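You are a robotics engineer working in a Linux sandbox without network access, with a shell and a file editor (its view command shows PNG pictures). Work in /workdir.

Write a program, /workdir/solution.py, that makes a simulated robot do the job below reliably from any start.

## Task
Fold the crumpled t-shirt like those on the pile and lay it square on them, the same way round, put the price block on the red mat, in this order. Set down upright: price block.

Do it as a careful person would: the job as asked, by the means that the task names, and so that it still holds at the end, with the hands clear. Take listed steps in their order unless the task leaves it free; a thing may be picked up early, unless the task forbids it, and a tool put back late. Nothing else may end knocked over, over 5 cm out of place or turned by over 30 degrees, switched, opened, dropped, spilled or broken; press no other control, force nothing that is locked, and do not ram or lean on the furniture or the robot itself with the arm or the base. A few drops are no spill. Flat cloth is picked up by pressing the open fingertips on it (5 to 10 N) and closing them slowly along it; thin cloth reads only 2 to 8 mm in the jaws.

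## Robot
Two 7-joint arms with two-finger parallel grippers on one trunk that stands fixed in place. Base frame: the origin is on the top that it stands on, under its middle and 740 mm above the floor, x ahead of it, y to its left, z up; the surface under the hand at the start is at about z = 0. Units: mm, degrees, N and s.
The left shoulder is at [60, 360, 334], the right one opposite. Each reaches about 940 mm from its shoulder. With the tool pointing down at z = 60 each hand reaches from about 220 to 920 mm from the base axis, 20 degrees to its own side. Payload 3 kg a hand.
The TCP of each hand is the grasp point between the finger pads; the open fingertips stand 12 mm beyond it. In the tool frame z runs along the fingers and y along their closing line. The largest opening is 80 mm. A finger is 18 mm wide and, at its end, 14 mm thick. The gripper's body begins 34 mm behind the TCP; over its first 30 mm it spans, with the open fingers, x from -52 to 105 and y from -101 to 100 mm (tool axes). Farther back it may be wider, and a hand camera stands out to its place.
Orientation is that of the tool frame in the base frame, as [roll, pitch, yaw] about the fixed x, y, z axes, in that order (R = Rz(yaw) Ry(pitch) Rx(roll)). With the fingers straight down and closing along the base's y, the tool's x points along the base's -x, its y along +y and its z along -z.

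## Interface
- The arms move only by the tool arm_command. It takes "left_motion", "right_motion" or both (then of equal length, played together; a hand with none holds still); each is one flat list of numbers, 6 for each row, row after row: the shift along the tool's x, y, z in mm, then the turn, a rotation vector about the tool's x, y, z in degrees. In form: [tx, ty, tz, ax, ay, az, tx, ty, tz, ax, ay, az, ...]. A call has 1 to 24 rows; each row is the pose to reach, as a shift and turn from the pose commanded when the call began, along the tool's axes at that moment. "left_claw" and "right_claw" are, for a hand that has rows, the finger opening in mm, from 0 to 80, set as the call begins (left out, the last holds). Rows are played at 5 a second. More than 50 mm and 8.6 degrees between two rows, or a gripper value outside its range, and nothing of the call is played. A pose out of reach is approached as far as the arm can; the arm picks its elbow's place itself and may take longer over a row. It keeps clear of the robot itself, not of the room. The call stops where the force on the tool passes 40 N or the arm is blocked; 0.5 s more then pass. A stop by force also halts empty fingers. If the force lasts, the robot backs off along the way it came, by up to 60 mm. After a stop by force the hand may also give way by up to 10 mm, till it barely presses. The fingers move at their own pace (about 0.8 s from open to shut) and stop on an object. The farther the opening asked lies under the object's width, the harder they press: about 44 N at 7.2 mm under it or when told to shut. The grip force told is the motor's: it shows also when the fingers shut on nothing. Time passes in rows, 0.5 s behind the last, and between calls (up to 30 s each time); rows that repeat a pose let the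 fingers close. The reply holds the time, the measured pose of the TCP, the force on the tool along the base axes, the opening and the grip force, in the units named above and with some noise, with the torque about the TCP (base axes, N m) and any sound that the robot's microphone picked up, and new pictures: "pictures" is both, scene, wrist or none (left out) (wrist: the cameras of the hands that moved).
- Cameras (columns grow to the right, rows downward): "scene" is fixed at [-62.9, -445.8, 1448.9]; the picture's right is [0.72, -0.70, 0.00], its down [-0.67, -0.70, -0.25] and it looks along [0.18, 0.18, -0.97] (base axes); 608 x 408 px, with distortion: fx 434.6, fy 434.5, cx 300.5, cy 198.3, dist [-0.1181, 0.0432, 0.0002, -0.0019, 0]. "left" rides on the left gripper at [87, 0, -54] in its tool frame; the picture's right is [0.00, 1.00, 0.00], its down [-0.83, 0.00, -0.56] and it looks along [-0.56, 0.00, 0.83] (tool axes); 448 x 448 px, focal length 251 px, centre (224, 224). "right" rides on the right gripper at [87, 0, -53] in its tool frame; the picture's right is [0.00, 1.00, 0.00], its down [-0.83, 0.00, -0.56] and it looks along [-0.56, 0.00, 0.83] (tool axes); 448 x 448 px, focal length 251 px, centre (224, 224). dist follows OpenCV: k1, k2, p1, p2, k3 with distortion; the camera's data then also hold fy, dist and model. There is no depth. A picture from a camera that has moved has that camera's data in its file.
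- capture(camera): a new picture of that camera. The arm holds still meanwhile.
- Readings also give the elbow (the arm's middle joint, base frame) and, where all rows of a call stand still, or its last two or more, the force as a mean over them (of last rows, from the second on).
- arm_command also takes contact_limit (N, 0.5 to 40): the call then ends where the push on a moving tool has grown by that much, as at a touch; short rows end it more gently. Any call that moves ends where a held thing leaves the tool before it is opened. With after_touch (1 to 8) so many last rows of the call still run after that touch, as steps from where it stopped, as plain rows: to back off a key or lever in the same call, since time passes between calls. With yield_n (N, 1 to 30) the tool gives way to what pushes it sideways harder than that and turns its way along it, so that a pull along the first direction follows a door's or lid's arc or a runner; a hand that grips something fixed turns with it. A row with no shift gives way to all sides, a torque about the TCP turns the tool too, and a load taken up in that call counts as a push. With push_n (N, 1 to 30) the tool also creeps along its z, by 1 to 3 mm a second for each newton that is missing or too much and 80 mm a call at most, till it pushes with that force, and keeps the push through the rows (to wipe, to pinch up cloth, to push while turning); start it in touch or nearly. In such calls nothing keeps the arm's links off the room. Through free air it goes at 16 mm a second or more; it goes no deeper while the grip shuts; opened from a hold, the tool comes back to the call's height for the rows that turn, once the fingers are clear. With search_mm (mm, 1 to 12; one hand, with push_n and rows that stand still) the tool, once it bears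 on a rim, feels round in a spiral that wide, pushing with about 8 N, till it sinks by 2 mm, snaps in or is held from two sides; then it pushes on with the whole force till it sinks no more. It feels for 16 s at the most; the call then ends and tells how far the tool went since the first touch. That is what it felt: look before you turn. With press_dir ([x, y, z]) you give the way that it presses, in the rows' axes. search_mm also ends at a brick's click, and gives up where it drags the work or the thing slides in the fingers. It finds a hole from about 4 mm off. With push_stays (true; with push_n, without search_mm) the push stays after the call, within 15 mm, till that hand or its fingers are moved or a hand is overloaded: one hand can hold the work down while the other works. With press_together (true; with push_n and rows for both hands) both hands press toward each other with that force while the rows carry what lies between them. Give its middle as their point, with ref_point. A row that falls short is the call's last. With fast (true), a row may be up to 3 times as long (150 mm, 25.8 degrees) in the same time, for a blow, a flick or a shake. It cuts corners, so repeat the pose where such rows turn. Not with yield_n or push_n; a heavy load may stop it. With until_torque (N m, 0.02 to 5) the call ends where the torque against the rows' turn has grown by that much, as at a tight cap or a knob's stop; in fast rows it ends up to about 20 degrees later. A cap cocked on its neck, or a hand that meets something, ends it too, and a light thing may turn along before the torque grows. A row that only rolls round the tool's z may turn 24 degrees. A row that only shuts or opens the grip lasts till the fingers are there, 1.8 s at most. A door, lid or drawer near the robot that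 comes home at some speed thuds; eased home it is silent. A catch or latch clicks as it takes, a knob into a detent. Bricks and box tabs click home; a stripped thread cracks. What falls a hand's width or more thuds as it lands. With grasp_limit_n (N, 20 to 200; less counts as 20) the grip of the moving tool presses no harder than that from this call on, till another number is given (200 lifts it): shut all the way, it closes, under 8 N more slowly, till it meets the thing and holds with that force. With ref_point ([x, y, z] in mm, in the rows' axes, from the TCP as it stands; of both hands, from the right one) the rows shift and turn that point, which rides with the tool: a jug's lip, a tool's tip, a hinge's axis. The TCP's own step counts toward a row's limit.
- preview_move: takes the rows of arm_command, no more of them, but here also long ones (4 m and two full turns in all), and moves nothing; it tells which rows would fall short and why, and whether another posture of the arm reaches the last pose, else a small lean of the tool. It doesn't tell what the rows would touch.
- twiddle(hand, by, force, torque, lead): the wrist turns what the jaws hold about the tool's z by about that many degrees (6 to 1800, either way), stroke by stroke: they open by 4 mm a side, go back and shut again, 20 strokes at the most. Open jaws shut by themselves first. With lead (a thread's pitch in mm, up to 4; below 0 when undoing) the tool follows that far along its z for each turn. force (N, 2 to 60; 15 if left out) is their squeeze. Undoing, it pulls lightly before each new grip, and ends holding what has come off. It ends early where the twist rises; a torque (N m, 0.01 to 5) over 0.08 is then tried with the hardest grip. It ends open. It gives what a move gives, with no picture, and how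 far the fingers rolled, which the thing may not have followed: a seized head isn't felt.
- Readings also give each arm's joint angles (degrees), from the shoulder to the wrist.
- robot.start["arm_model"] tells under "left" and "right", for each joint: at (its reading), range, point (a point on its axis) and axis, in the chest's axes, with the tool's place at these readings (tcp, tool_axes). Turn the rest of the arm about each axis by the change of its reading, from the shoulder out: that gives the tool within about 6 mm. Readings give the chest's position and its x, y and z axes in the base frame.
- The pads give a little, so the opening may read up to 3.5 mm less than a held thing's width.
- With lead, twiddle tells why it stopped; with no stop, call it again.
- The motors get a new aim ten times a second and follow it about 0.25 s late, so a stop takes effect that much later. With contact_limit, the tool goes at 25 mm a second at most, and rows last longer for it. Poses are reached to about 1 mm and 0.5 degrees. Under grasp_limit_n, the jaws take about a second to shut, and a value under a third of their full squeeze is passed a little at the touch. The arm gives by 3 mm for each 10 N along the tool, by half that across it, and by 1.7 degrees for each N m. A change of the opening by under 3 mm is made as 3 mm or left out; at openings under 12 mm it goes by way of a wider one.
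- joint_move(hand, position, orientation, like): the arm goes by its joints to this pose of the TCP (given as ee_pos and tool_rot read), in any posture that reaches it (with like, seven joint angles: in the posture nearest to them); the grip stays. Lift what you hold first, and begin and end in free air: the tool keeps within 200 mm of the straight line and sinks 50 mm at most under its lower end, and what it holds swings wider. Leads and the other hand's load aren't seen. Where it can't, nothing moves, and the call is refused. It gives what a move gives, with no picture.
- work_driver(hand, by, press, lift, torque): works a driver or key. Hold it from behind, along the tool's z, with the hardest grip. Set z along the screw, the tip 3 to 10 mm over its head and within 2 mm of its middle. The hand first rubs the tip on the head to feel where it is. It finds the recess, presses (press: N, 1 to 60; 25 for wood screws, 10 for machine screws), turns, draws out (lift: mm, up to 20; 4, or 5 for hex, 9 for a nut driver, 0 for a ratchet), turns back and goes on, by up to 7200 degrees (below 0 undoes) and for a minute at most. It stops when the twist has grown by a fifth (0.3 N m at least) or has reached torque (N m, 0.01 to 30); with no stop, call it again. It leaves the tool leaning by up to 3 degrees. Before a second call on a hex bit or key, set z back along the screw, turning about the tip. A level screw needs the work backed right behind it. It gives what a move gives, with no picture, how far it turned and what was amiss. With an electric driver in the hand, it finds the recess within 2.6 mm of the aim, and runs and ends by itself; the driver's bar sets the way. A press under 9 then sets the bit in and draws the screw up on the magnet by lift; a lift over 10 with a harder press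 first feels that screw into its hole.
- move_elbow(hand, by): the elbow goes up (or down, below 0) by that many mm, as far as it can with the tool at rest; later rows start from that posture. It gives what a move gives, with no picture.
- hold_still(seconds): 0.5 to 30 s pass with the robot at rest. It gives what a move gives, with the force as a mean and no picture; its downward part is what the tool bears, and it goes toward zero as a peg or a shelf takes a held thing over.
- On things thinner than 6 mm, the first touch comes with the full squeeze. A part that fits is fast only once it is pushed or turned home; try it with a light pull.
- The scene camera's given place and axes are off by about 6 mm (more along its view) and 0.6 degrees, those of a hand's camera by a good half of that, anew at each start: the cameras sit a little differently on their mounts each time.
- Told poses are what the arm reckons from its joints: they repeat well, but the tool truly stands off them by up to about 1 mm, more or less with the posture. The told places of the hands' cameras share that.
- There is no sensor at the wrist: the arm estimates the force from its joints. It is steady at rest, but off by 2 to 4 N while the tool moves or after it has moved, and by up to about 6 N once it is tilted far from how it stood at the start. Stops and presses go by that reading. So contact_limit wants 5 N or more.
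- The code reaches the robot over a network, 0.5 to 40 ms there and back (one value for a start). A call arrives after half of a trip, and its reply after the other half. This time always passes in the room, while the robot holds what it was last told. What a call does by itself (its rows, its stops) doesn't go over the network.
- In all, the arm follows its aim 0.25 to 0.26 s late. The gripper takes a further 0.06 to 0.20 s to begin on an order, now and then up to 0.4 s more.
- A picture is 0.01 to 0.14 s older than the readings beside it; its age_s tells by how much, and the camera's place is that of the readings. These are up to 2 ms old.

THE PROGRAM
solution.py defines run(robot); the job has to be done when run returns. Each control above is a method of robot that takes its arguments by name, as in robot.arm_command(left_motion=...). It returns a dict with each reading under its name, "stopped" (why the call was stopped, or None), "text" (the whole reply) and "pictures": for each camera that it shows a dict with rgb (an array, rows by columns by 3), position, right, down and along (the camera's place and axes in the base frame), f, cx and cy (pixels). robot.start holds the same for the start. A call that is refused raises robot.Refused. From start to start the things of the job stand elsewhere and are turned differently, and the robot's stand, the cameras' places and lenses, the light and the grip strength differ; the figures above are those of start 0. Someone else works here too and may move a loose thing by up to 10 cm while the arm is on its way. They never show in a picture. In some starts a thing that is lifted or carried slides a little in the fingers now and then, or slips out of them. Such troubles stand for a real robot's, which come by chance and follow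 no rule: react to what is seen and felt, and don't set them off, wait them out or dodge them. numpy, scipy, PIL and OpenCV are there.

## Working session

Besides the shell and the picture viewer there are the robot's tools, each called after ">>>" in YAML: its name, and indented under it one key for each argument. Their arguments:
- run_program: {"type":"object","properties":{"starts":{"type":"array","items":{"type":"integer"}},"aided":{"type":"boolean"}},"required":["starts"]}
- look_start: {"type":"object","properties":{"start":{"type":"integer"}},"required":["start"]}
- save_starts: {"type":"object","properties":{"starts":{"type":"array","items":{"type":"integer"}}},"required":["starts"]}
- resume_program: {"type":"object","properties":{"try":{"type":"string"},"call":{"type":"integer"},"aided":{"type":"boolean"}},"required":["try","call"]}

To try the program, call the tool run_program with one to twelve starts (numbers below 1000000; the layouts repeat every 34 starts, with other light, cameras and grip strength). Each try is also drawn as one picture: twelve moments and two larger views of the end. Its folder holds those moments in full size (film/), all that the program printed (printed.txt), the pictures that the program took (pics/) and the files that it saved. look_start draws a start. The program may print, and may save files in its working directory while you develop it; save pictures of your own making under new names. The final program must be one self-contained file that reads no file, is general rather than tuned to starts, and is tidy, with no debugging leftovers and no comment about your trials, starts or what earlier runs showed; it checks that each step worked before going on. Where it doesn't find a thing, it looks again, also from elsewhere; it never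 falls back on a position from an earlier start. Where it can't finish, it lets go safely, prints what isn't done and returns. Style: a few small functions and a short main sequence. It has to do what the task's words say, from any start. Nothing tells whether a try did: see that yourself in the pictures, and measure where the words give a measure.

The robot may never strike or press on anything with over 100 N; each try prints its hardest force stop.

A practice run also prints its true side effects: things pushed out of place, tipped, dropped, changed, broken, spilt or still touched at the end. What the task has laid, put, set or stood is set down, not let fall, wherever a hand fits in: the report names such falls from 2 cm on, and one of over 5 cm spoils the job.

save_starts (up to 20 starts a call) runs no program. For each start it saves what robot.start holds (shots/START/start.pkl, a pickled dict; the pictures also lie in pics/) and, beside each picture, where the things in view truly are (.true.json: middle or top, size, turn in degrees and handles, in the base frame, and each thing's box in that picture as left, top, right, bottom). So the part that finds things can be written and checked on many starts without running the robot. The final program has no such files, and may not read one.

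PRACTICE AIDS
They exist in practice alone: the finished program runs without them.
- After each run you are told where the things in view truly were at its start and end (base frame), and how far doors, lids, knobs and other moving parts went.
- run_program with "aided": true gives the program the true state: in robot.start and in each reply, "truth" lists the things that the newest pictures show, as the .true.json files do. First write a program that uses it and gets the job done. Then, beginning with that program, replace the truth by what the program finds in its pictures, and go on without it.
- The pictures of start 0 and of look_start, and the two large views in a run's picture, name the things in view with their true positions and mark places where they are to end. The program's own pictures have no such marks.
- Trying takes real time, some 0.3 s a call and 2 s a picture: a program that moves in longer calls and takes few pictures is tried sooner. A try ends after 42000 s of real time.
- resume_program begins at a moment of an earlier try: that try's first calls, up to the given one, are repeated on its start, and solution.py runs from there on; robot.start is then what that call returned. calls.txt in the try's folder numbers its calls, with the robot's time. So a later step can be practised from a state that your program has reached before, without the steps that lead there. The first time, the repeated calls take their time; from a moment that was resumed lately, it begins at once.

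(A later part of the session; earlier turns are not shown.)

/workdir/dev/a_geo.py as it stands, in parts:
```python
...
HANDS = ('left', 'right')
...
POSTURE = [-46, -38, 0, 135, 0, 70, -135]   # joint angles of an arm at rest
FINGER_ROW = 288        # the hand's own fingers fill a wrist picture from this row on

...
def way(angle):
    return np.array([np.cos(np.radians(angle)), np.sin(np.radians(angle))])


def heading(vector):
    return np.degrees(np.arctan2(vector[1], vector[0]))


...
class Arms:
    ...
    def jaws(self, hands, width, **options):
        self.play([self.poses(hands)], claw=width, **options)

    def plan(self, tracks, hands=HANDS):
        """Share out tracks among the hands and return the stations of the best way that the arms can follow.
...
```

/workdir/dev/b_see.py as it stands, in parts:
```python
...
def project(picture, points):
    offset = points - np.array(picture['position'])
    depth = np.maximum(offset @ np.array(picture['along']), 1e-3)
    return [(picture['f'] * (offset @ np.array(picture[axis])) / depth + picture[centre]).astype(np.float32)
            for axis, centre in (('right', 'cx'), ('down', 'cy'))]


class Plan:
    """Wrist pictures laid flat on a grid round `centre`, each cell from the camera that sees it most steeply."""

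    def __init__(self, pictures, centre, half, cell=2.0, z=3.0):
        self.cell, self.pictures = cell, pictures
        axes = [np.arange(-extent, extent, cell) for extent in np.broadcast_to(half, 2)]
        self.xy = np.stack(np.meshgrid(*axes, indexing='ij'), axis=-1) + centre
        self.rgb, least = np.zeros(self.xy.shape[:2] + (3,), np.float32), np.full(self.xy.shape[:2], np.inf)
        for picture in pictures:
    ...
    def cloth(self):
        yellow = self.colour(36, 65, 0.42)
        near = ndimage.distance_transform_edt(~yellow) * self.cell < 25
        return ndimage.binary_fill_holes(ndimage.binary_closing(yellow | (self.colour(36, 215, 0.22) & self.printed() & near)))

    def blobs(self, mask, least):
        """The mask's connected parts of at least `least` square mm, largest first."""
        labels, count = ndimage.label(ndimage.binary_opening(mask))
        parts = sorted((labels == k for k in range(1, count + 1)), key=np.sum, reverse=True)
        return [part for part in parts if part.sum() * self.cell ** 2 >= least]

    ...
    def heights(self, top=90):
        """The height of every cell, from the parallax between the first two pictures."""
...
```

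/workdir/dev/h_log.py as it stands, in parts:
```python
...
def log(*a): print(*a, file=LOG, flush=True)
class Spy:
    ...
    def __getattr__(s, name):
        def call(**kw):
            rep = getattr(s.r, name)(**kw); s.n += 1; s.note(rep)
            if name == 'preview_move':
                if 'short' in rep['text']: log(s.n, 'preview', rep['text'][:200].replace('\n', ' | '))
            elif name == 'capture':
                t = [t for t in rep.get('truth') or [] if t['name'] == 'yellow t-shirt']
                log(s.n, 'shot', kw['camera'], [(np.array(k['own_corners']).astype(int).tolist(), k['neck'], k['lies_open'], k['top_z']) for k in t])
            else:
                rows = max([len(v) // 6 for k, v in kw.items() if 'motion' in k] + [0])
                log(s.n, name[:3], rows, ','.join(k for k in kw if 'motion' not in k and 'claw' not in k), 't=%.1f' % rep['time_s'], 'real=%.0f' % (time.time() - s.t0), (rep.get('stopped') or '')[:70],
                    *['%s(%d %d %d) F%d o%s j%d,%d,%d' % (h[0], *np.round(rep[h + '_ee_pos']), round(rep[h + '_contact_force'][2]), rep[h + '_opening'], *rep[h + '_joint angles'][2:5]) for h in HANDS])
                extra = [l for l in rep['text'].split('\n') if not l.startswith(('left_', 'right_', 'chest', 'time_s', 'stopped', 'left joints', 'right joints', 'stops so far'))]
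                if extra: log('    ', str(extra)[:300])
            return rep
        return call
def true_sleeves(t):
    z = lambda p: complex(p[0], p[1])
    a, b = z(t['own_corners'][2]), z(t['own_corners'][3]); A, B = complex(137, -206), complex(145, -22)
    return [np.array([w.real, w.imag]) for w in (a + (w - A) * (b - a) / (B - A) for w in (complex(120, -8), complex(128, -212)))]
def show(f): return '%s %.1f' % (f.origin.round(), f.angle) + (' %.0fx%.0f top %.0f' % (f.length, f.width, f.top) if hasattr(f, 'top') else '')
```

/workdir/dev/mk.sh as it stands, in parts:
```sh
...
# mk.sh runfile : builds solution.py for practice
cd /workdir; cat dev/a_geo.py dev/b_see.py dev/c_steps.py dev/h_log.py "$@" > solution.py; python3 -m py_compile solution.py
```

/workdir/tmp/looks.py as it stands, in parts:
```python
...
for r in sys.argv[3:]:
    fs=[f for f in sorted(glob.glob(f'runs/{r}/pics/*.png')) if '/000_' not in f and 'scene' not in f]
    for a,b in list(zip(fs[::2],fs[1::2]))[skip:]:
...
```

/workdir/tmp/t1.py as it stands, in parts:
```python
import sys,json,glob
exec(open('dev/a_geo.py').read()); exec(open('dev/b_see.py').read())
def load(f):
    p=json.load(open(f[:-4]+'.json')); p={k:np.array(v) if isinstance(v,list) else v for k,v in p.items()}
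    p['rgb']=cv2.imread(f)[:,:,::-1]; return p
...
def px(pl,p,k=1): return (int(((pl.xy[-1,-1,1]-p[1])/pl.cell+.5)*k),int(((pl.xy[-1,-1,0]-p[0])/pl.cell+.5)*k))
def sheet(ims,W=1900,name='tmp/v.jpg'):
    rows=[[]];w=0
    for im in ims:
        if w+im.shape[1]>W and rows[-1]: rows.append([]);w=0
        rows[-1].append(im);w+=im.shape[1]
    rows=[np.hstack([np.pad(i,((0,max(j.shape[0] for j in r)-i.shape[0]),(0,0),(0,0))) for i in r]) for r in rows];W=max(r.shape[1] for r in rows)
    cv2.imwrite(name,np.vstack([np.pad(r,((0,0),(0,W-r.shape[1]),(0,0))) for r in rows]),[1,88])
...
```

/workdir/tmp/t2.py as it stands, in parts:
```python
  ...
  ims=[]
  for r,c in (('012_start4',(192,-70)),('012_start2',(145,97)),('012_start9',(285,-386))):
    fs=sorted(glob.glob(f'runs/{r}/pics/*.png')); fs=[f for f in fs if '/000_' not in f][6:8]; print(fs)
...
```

View /workdir/tmp/v.jpg

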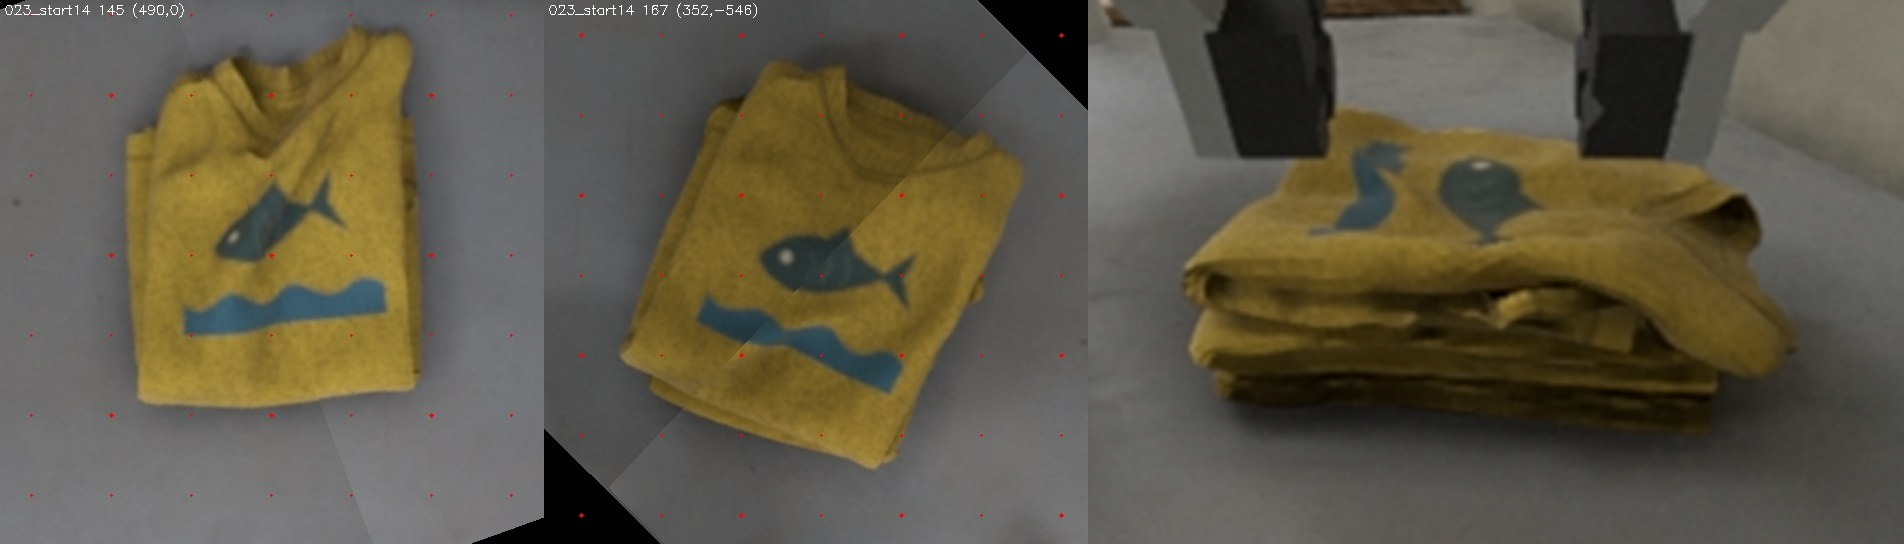

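```bash
cd /workdir; cat > tmp/k3.py <<'E'
exec(open('tmp/t1.py').read().split("if __name__")[0])
import pickle
ims=[]
for k in (0,2,5,9,14,20,29,31):
    s=pickle.load(open(f'shots/{k}/start.pkl','rb'))
    for h in HANDS:
        p=s['pictures'][h]; R=Rotation.from_euler('xyz',s[h+'_tool_rot'],degrees=True); T=np.array(s[h+'_ee_pos'])
        if k<6: print(k,h,R.inv().apply(np.array(p['position'])-T).round(1),R.inv().apply(p['along']).round(3),p['f'],p['cx'],p['cy'])
        im=cv2.resize(p['rgb'][275:395,70:378,::-1],None,fx=1.5,fy=1.5,interpolation=cv2.INTER_CUBIC)
        pts=np.array([(x,y,z) for x in (-9,9) for y in (-40,40) for z in (12,-9)],float)
        for u,v in zip(*project(p,T+R.apply(pts))): cv2.circle(im,(int((u-70)*1.5),int((v-275)*1.5)),2,(0,0,255),-1)
        ims.append(im)
sheet(ims)
E
python3 tmp/k3.py
```

```text
0 left [ 87.4  -0.  -53.9] [-0.562  0.     0.827] 250.8 224.0 224.0
0 right [ 86.8   0.2 -53.4] [-0.563  0.     0.827] 250.8 224.0 224.0
2 left [ 86.4   0.3 -53.8] [-0.562  0.002  0.827] 250.8 224.0 224.0
2 right [ 86.6   0.1 -53.3] [-0.562  0.001  0.828] 250.8 224.0 224.0
5 left [ 85.7  -0.2 -53.6] [-0.562  0.001  0.827] 250.8 224.0 224.0
5 right [ 86.6   0.1 -53.3] [-0.563 -0.001  0.826] 250.8 224.0 224.0
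```

View /workdir/tmp/v.jpg

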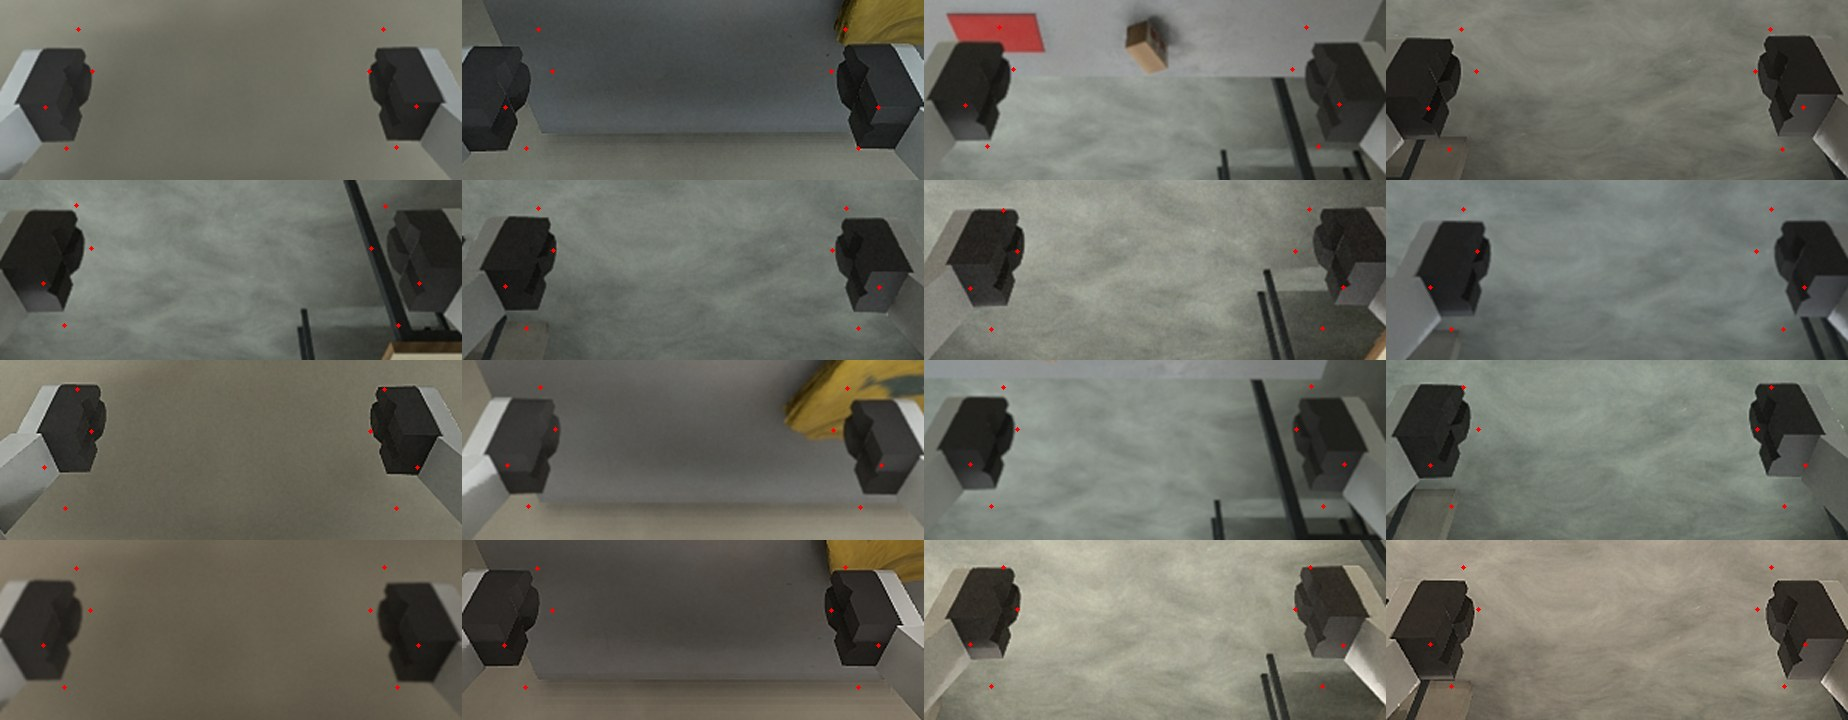

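```bash
cd /workdir; cat > tmp/k4.py <<'E'
exec(open('tmp/t1.py').read().split("if __name__")[0])
import pickle
def pads(pictures):
    """Column of the inner bulge and row of the tip of each open finger pad, in the pictures of one hand."""
    light = np.log(np.max([cv2.GaussianBlur(p['rgb'].astype(np.float32).mean(axis=2), None, 0.8) for p in pictures], axis=0) + 5)
    found = []
    for image in (light, light[:, ::-1]):
        down, inward = np.clip(-np.gradient(image, axis=0), -0.2, 0.2), np.clip(np.gradient(image, axis=1), -0.2, 0.2)
        score = sum(down[285:330, 100 - k:160 - k] for k in range(9, 27)) + sum(inward[285 + k:330 + k, 100:160] for k in range(12, 27))
        row, column = np.unravel_index(cv2.GaussianBlur(score, None, 1).argmax(), score.shape)
        found.append((column + 100, row + 285))
    return np.array(found, float)
F=[]
for k in range(34):
    s=pickle.load(open(f'shots/{k}/start.pkl','rb'))
    for h in HANDS: F.append(pads([s['pictures'][h]]).ravel())
F=np.array(F); print(F.mean(0),F.std(0),np.median(F,0),F.min(0),F.max(0)); print((F[:,1]-F[:,3]).astype(int)); print(((F[:,0]+F[:,2])/2).astype(int))
E
python3 tmp/k4.py; cat runs/013_start29/pics/008_left.json | head -c 600; ls runs/013_start29/pics runs/013_start5/pics | grep png | tr '\n' ' '
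```

```text
[127.75       299.02941176 127.64705882 298.91176471] [6.24823504 5.10757969 6.01900106 4.94301436] [128. 299. 129. 299.] [115. 287. 111. 287.] [140. 312. 141. 311.]
[ 1  2 -2  1 -1  2 -1  2 -1  1  0 -1 -2  1 -1  1  0  1  1  1  2  2 -3  0
  1  1  1  0 -1  0 -1 -1 -1  0  0  3  0  1  0  0  0  0  0  2  0  0 -1 -1
 -1  0  1  0  0 -1  0  0  2  1 -2  0  0  1  0  0 -2 -1  1  0]
[130 121 127 129 124 124 125 124 133 129 122 130 131 129 130 128 125 125
 126 128 128 127 127 121 133 129 122 128 135 128 128 132 118 130 133 126
 121 126 129 128 130 129 128 131 129 124 129 119 123 127 127 130 127 129
 132 127 124 118 124 128 134 132 131 125 130 132 130 130]
{"position": [328.4, 309.2, 515.8], "right": [1.0, -0.0022, 0.0046], "down": [-0.0041, -0.8982, 0.4396], "along": [0.0032, -0.4395, -0.8982], "f": 250.8, "cx": 224.0, "cy": 224.0, "age_s": 0.021}000_left.png 000_right.png 000_scene.png 004_left.png 005_right.png 008_left.png 009_right.png 013_right.png 016_right.png 020_right.png 023_right.png 036_right.png 039_right.png 058_left.png 059_right.png 000_left.png 000_right.png 000_scene.png 003_left.png 004_right.png 008_left.png 009_right.png 013_left.png 016_left.png 020_left.png 023_left.png 035_left.png 038_left.png 057_left.png 058_right.png 076_left.png 077_right.png 095_left.png 096_right.png 
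```

```bash
cd /workdir; python3 - <<'E'
b=open('dev/b_see.py').read()
b=b.replace('''class Plan:''','''def mount_error(pictures):
    """How far a hand's camera sits from its told place, along its own axes, going by the pads of the open jaws."""
    light = np.log(5 + np.max([cv2.GaussianBlur(p['rgb'].astype(np.float32).mean(axis=2), None, 0.8) for p in pictures], axis=0))
    pads = []
    for half in (light, light[:, ::-1]):
        tip, face = np.clip(-np.gradient(half, axis=0), -0.2, 0.2), np.clip(np.gradient(half, axis=1), -0.2, 0.2)
        fit = sum(tip[282:322, 105 - k:150 - k] + face[283 + k:323 + k, 105:150] for k in range(10, 27))
        pads.append(np.add(np.unravel_index(cv2.GaussianBlur(fit, None, 1).argmax(), fit.shape), (282, 105)) - 223.5)
    (row_a, column_a), (row_b, column_b) = pads
    seen = np.array([column_a - column_b, row_a + row_b, 2 * pictures[0]['f']]) * 40 / -(column_a + column_b)
    return PADS - seen


class Plan:''',1)
open('dev/b_see.py','w').write(b)
a=open('dev/a_geo.py').read()
a=a.replace("FINGER_ROW = 288 ","PADS = np.array([0, 31.5, 104.9])           # the finger pads' place before a rightly mounted hand camera\nFINGER_ROW = 284 ")
open('dev/a_geo.py','w').write(a)
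E
cat > tmp/k5.py <<'E'
exec(open('tmp/t1.py').read().split("if __name__")[0])
import pickle
E=np.array([mount_error([pickle.load(open(f'shots/{k}/start.pkl','rb'))['pictures'][h]]) for k in range(34) for h in HANDS]); print(E.mean(0).round(2),E.std(0).round(2))
for r,a,b in (('013_start29','058','059'),('013_start14','074','075'),('013_start14','103','104'),('013_start5','076','077'),('013_start5','057','058')):
  for cal in (0,1):
    out=[]
    for h,n in zip(HANDS,(a,b)):
        p=load(f'runs/{r}/pics/{n}_{h}.png'); e=mount_error([load(f'runs/{r}/pics/000_{h}.png')])
        p['position']=p['position']+cal*e@np.array([p['right'],p['down'],p['along']])
        pl=Plan([p],(350,0),330,1.0); m=pl.blobs(pl.cloth(),15000)[0]; xy=pl.xy[m]
        xs=np.percentile(xy[:,0],[.1,99.9]); near=xy[abs(xy[:,0]-(xs[1]-50 if r!='013_start5' else xs[0]+50))<20]
        out.append(np.r_[xs,np.percentile(near[:,1],[.3,99.7])])
    print(r,a,cal,out[0].round(),(out[0]-out[1]).round())
E
python3 tmp/k5.py
```

```text
[-0.01  0.    0.12] [2.02 1.78 4.01]
013_start29 058 0 [ 223.  446. -153.  164.] [-9. -6.  1. 10.]
013_start29 058 1 [ 224.  446. -151.  163.] [-5. -3.  2.  7.]
013_start14 074 0 [ 158.  582. -159.  156.] [6. 0. 8. 3.]
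013_start14 074 1 [ 152.  583. -162.  158.] [-3. -1.  5.  7.]
013_start14 103 0 [159. 586. -92.  88.] [ 5.  1. -2. -3.]
013_start14 103 1 [154. 587. -94.  88.] [-2.  0. -3. -1.]
013_start5 076 0 [  52.  494. -155.  164.] [ 1.  2. -4. 10.]
013_start5 076 1 [  52.  491. -157.  158.] [ 1. -2. -4.  5.]
013_start5 057 0 [ 190.  427. -155.  161.] [3. 5. 0. 5.]
013_start5 057 1 [ 190.  425. -157.  156.] [3. 2. 0. 1.]
```

```bash
cd /workdir; cat > tmp/s0.py <<'E'
exec(open('tmp/t1.py').read().split("if __name__")[0])
import re
exec(open('dev/h_log.py').read().split("def true_sleeves")[1].join(["def true_sleeves",""]).split("def show")[0])
def cal(f):
    p=load(f); h='left' if 'left' in f else 'right'; e=mount_error([load(re.sub(r'\d\d\d_\w+.png',f'000_{h}.png',f))])
    p['position']=p['position']+e@np.array([p['right'],p['down'],p['along']]); return p
def pair(r,a,b): return [cal(glob.glob(f'runs/{r}/pics/{k:03d}_*.png')[0]) for k in (a,b)]
def centre(P): return np.mean([p['position'][:2] for p in P],0)+35*way(heading(P[0]['down']))
DATA=[('012_start4',15,17),('012_start2',15,17),('012_start9',15,17),('013_start14',20,23),('013_start29',20,23),('013_start5',20,23),('013_start14',36,39),('013_start29',36,39),('013_start5',35,38)]
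E
cat > tmp/s1.py <<'E'
exec(open('tmp/s0.py').read())
ims=[]
for r,a,b in DATA:
    P=pair(r,a,b); c=centre(P); pl=Plan(P,c,160,1.0,z=15); im=show(pl,k=1.18)
    p2=Plan(P,c,160,2.0,z=15); H=p2.heights(); m=p2.blobs(p2.cloth(),5000)[0]
    hm=cv2.applyColorMap((np.clip(H/75,0,1)*255).astype(np.uint8),cv2.COLORMAP_JET)*m[...,None]
    hm=cv2.resize(hm[::-1,::-1].astype(np.uint8),im.shape[:2],interpolation=cv2.INTER_NEAREST)
    L=[l for l in open(f'runs/{r}/log.txt') if ' shot ' in l and '[([[' in l]
    if r[:3]=='013':
        n=[l for l in L if abs(np.mean(np.array(eval(l[l.index('[(['):])[0][0])[:,:2],0)-c).max()<70 and eval(l[l.index('[(['):])[0][2]<.3]
        t=eval(n[0][n[0].index('[(['):])[0]
        for s in true_sleeves({'own_corners':t[0]}): cv2.circle(im,px(pl,s,1.18),5,(0,0,255),1)
        for s in t[0]: cv2.circle(im,px(pl,s,1.18),2,(255,0,0),-1)
        cv2.circle(im,px(pl,t[1],1.18),3,(0,255,0),-1)
    cv2.putText(im,r+' %d'%a,(4,14),0,.45,(255,255,255),1); ims+=[np.vstack([im,hm[::2,::2].repeat(1,0).repeat(1,1).copy() if 0 else hm])]
sheet(ims,1900)
E
python3 tmp/s1.py
```

```text
(no output)
```

View /workdir/tmp/v.jpg

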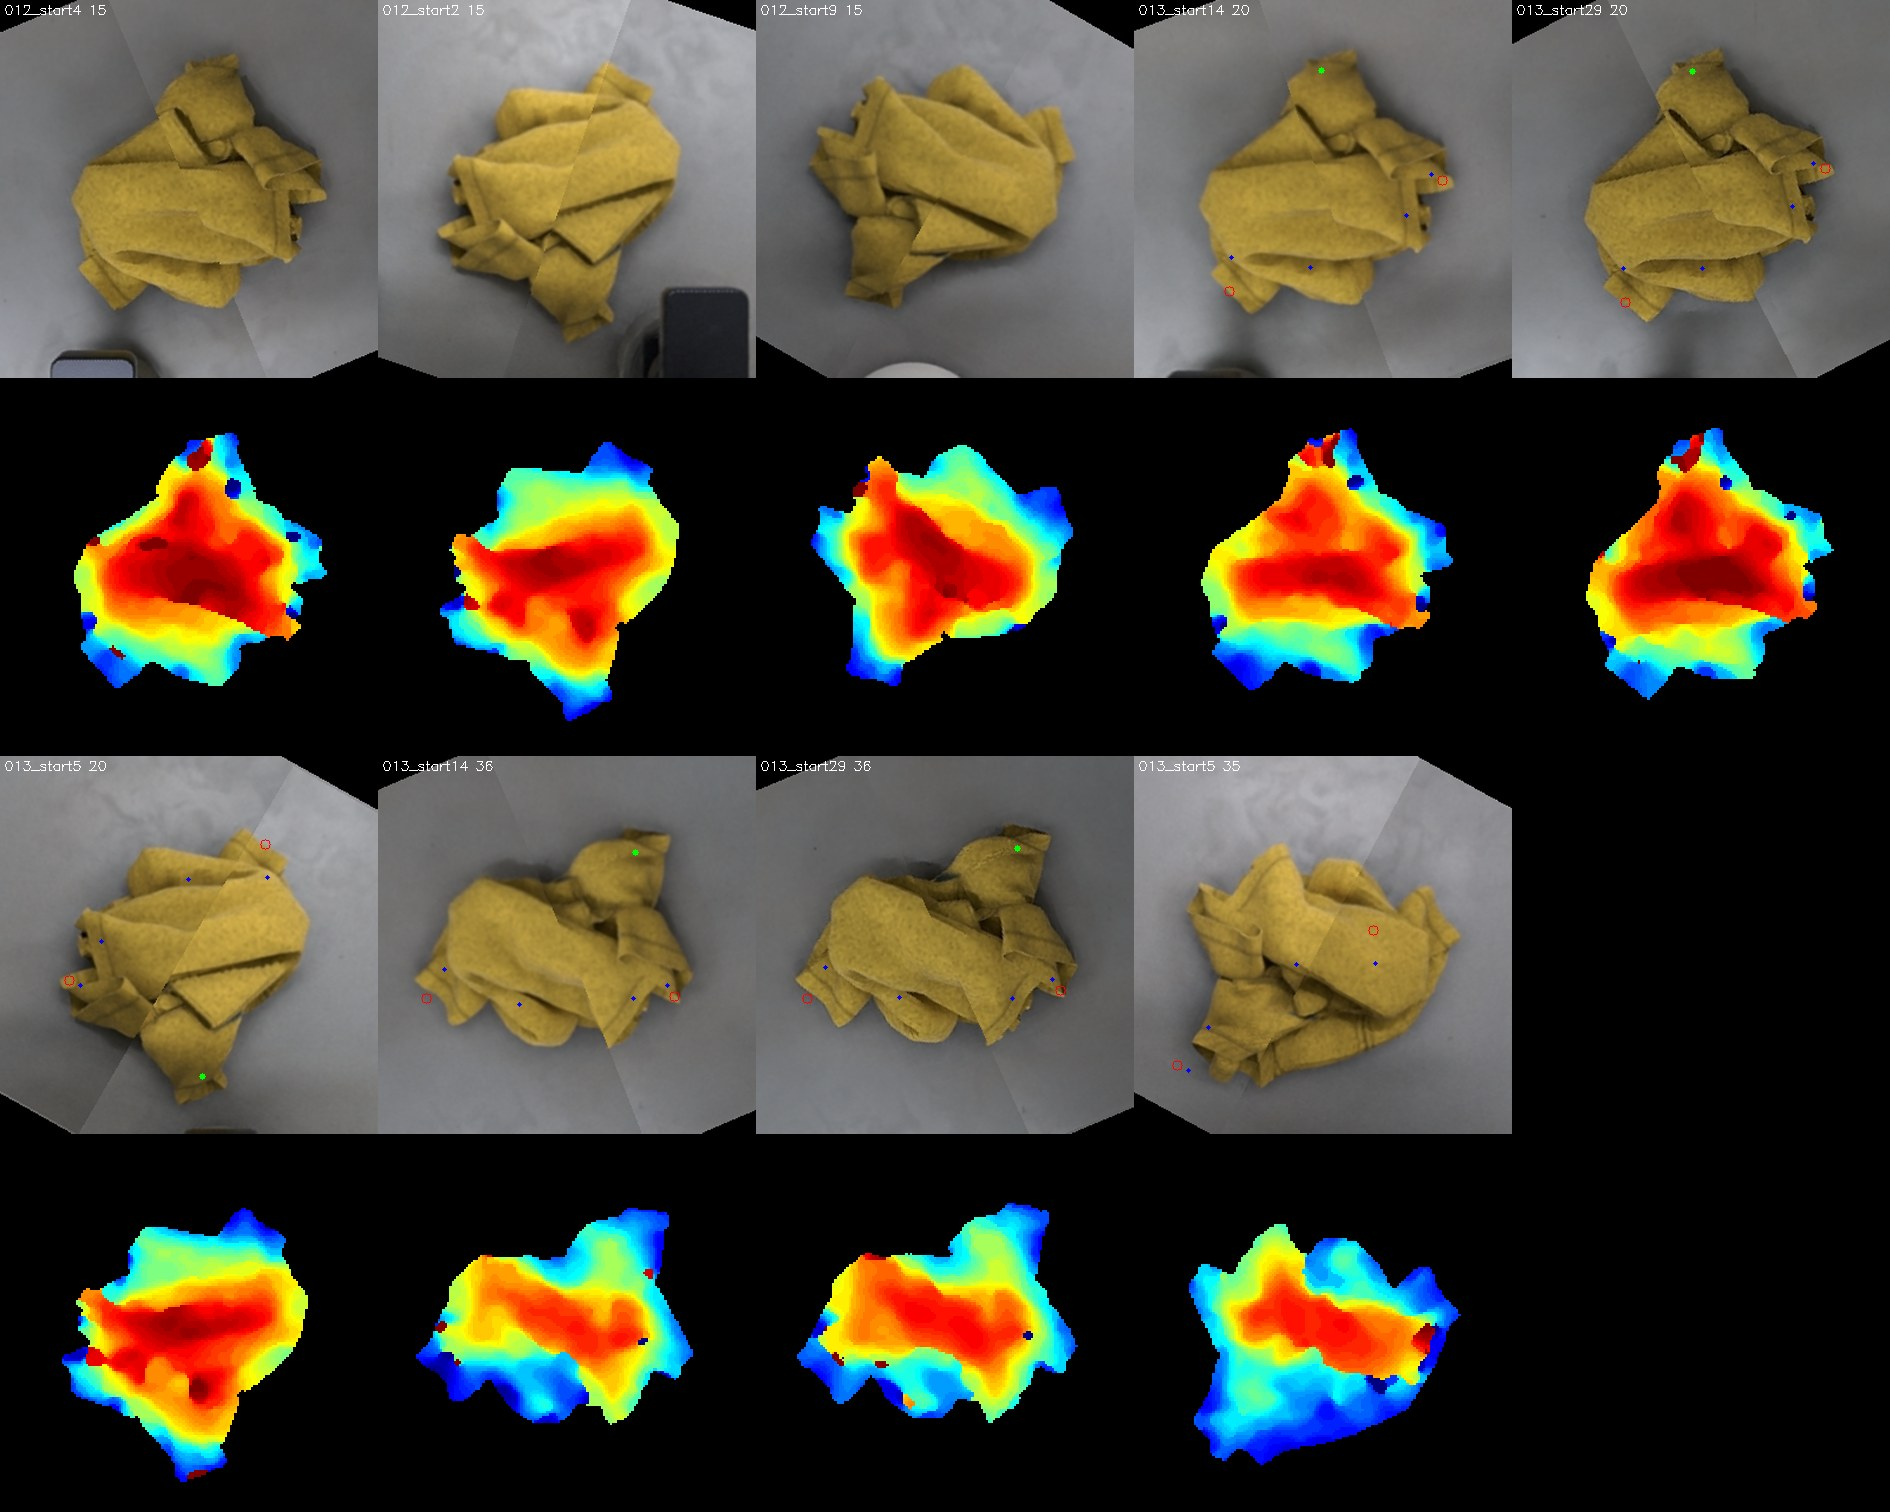

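```bash
cd /workdir; cat > tmp/s2.py <<'E'
exec(open('tmp/s0.py').read())
def ends(plan, mask):
    inside = ndimage.distance_transform_edt(mask) * plan.cell
    bulk = ndimage.distance_transform_edt(inside < 50) * plan.cell < 54
    heights = plan.heights()
    return [(plan.xy[part], np.median(heights[part]), part) for part in plan.blobs(mask & ~bulk, 150)]
ims=[]
for r,a,b in DATA:
    P=pair(r,a,b); c=centre(P); pl=Plan(P,c,160,2.0,z=10); m=pl.blobs(pl.cloth(),5000)[0]; im=show(pl,m,k=2.3)
    for pts,h,part in ends(pl,m):
        for q in pl.xy[part&~ndimage.binary_erosion(part)]: cv2.circle(im,px(pl,q,2.3),1,(0,0,255),-1)
        cv2.putText(im,'%d/%d'%(h,len(pts)*4),px(pl,pts.mean(0)+[0,20],2.3),0,.45,(255,255,255),1)
    ims.append(im)
for r,a,b in (('015_start14',163,166),('023_start14',167,170),('023_start14',145,148)):
    P=[load(glob.glob(f'runs/{r}/pics/{k:03d}_*.png')[0]) for k in (a,b)]; c=centre(P); pl=Plan(P,c,160,2.0,z=50); m=pl.blobs(pl.cloth(),5000)[0]; H=pl.heights(110)
    hm=cv2.applyColorMap((np.clip((H-(25 if a>150 else -15))/60,0,1)*255).astype(np.uint8),cv2.COLORMAP_JET)*m[...,None]
    ims.append(cv2.resize(hm[::-1,::-1].astype(np.uint8),im.shape[:2],interpolation=cv2.INTER_NEAREST))
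sheet(ims,1900)
for r in ('012_start4','012_start2','012_start9','013_start14','013_start29','013_start5'):
    fs=sorted(f for f in glob.glob(f'runs/{r}/pics/*.png') if '/000' not in f)[2:4]
    pl=Plan([cal(f) for f in fs],(530,0),(210,200),2.0,z=0)
    g=np.median(np.diff(np.log(cv2.GaussianBlur(pl.rgb,None,1)+.02),axis=0),axis=1); s=norm(g,axis=1); i=s.argmax(); s2=s.copy(); s2[max(0,i-8):i+9]=0
    print(r,pl.xy[i,0,0]+1,s[i].round(3),pl.xy[s2.argmax(),0,0],s2.max().round(3))
E
python3 tmp/s2.py
```

```text
012_start4 677.0 0.059 702.0 0.038
012_start2 471.0 0.078 670.0 0.005
012_start9 517.0 0.021 350.0 0.008
013_start14 683.0 0.109 706.0 0.041
013_start29 679.0 0.076 704.0 0.044
013_start5 469.0 0.089 702.0 0.006
```

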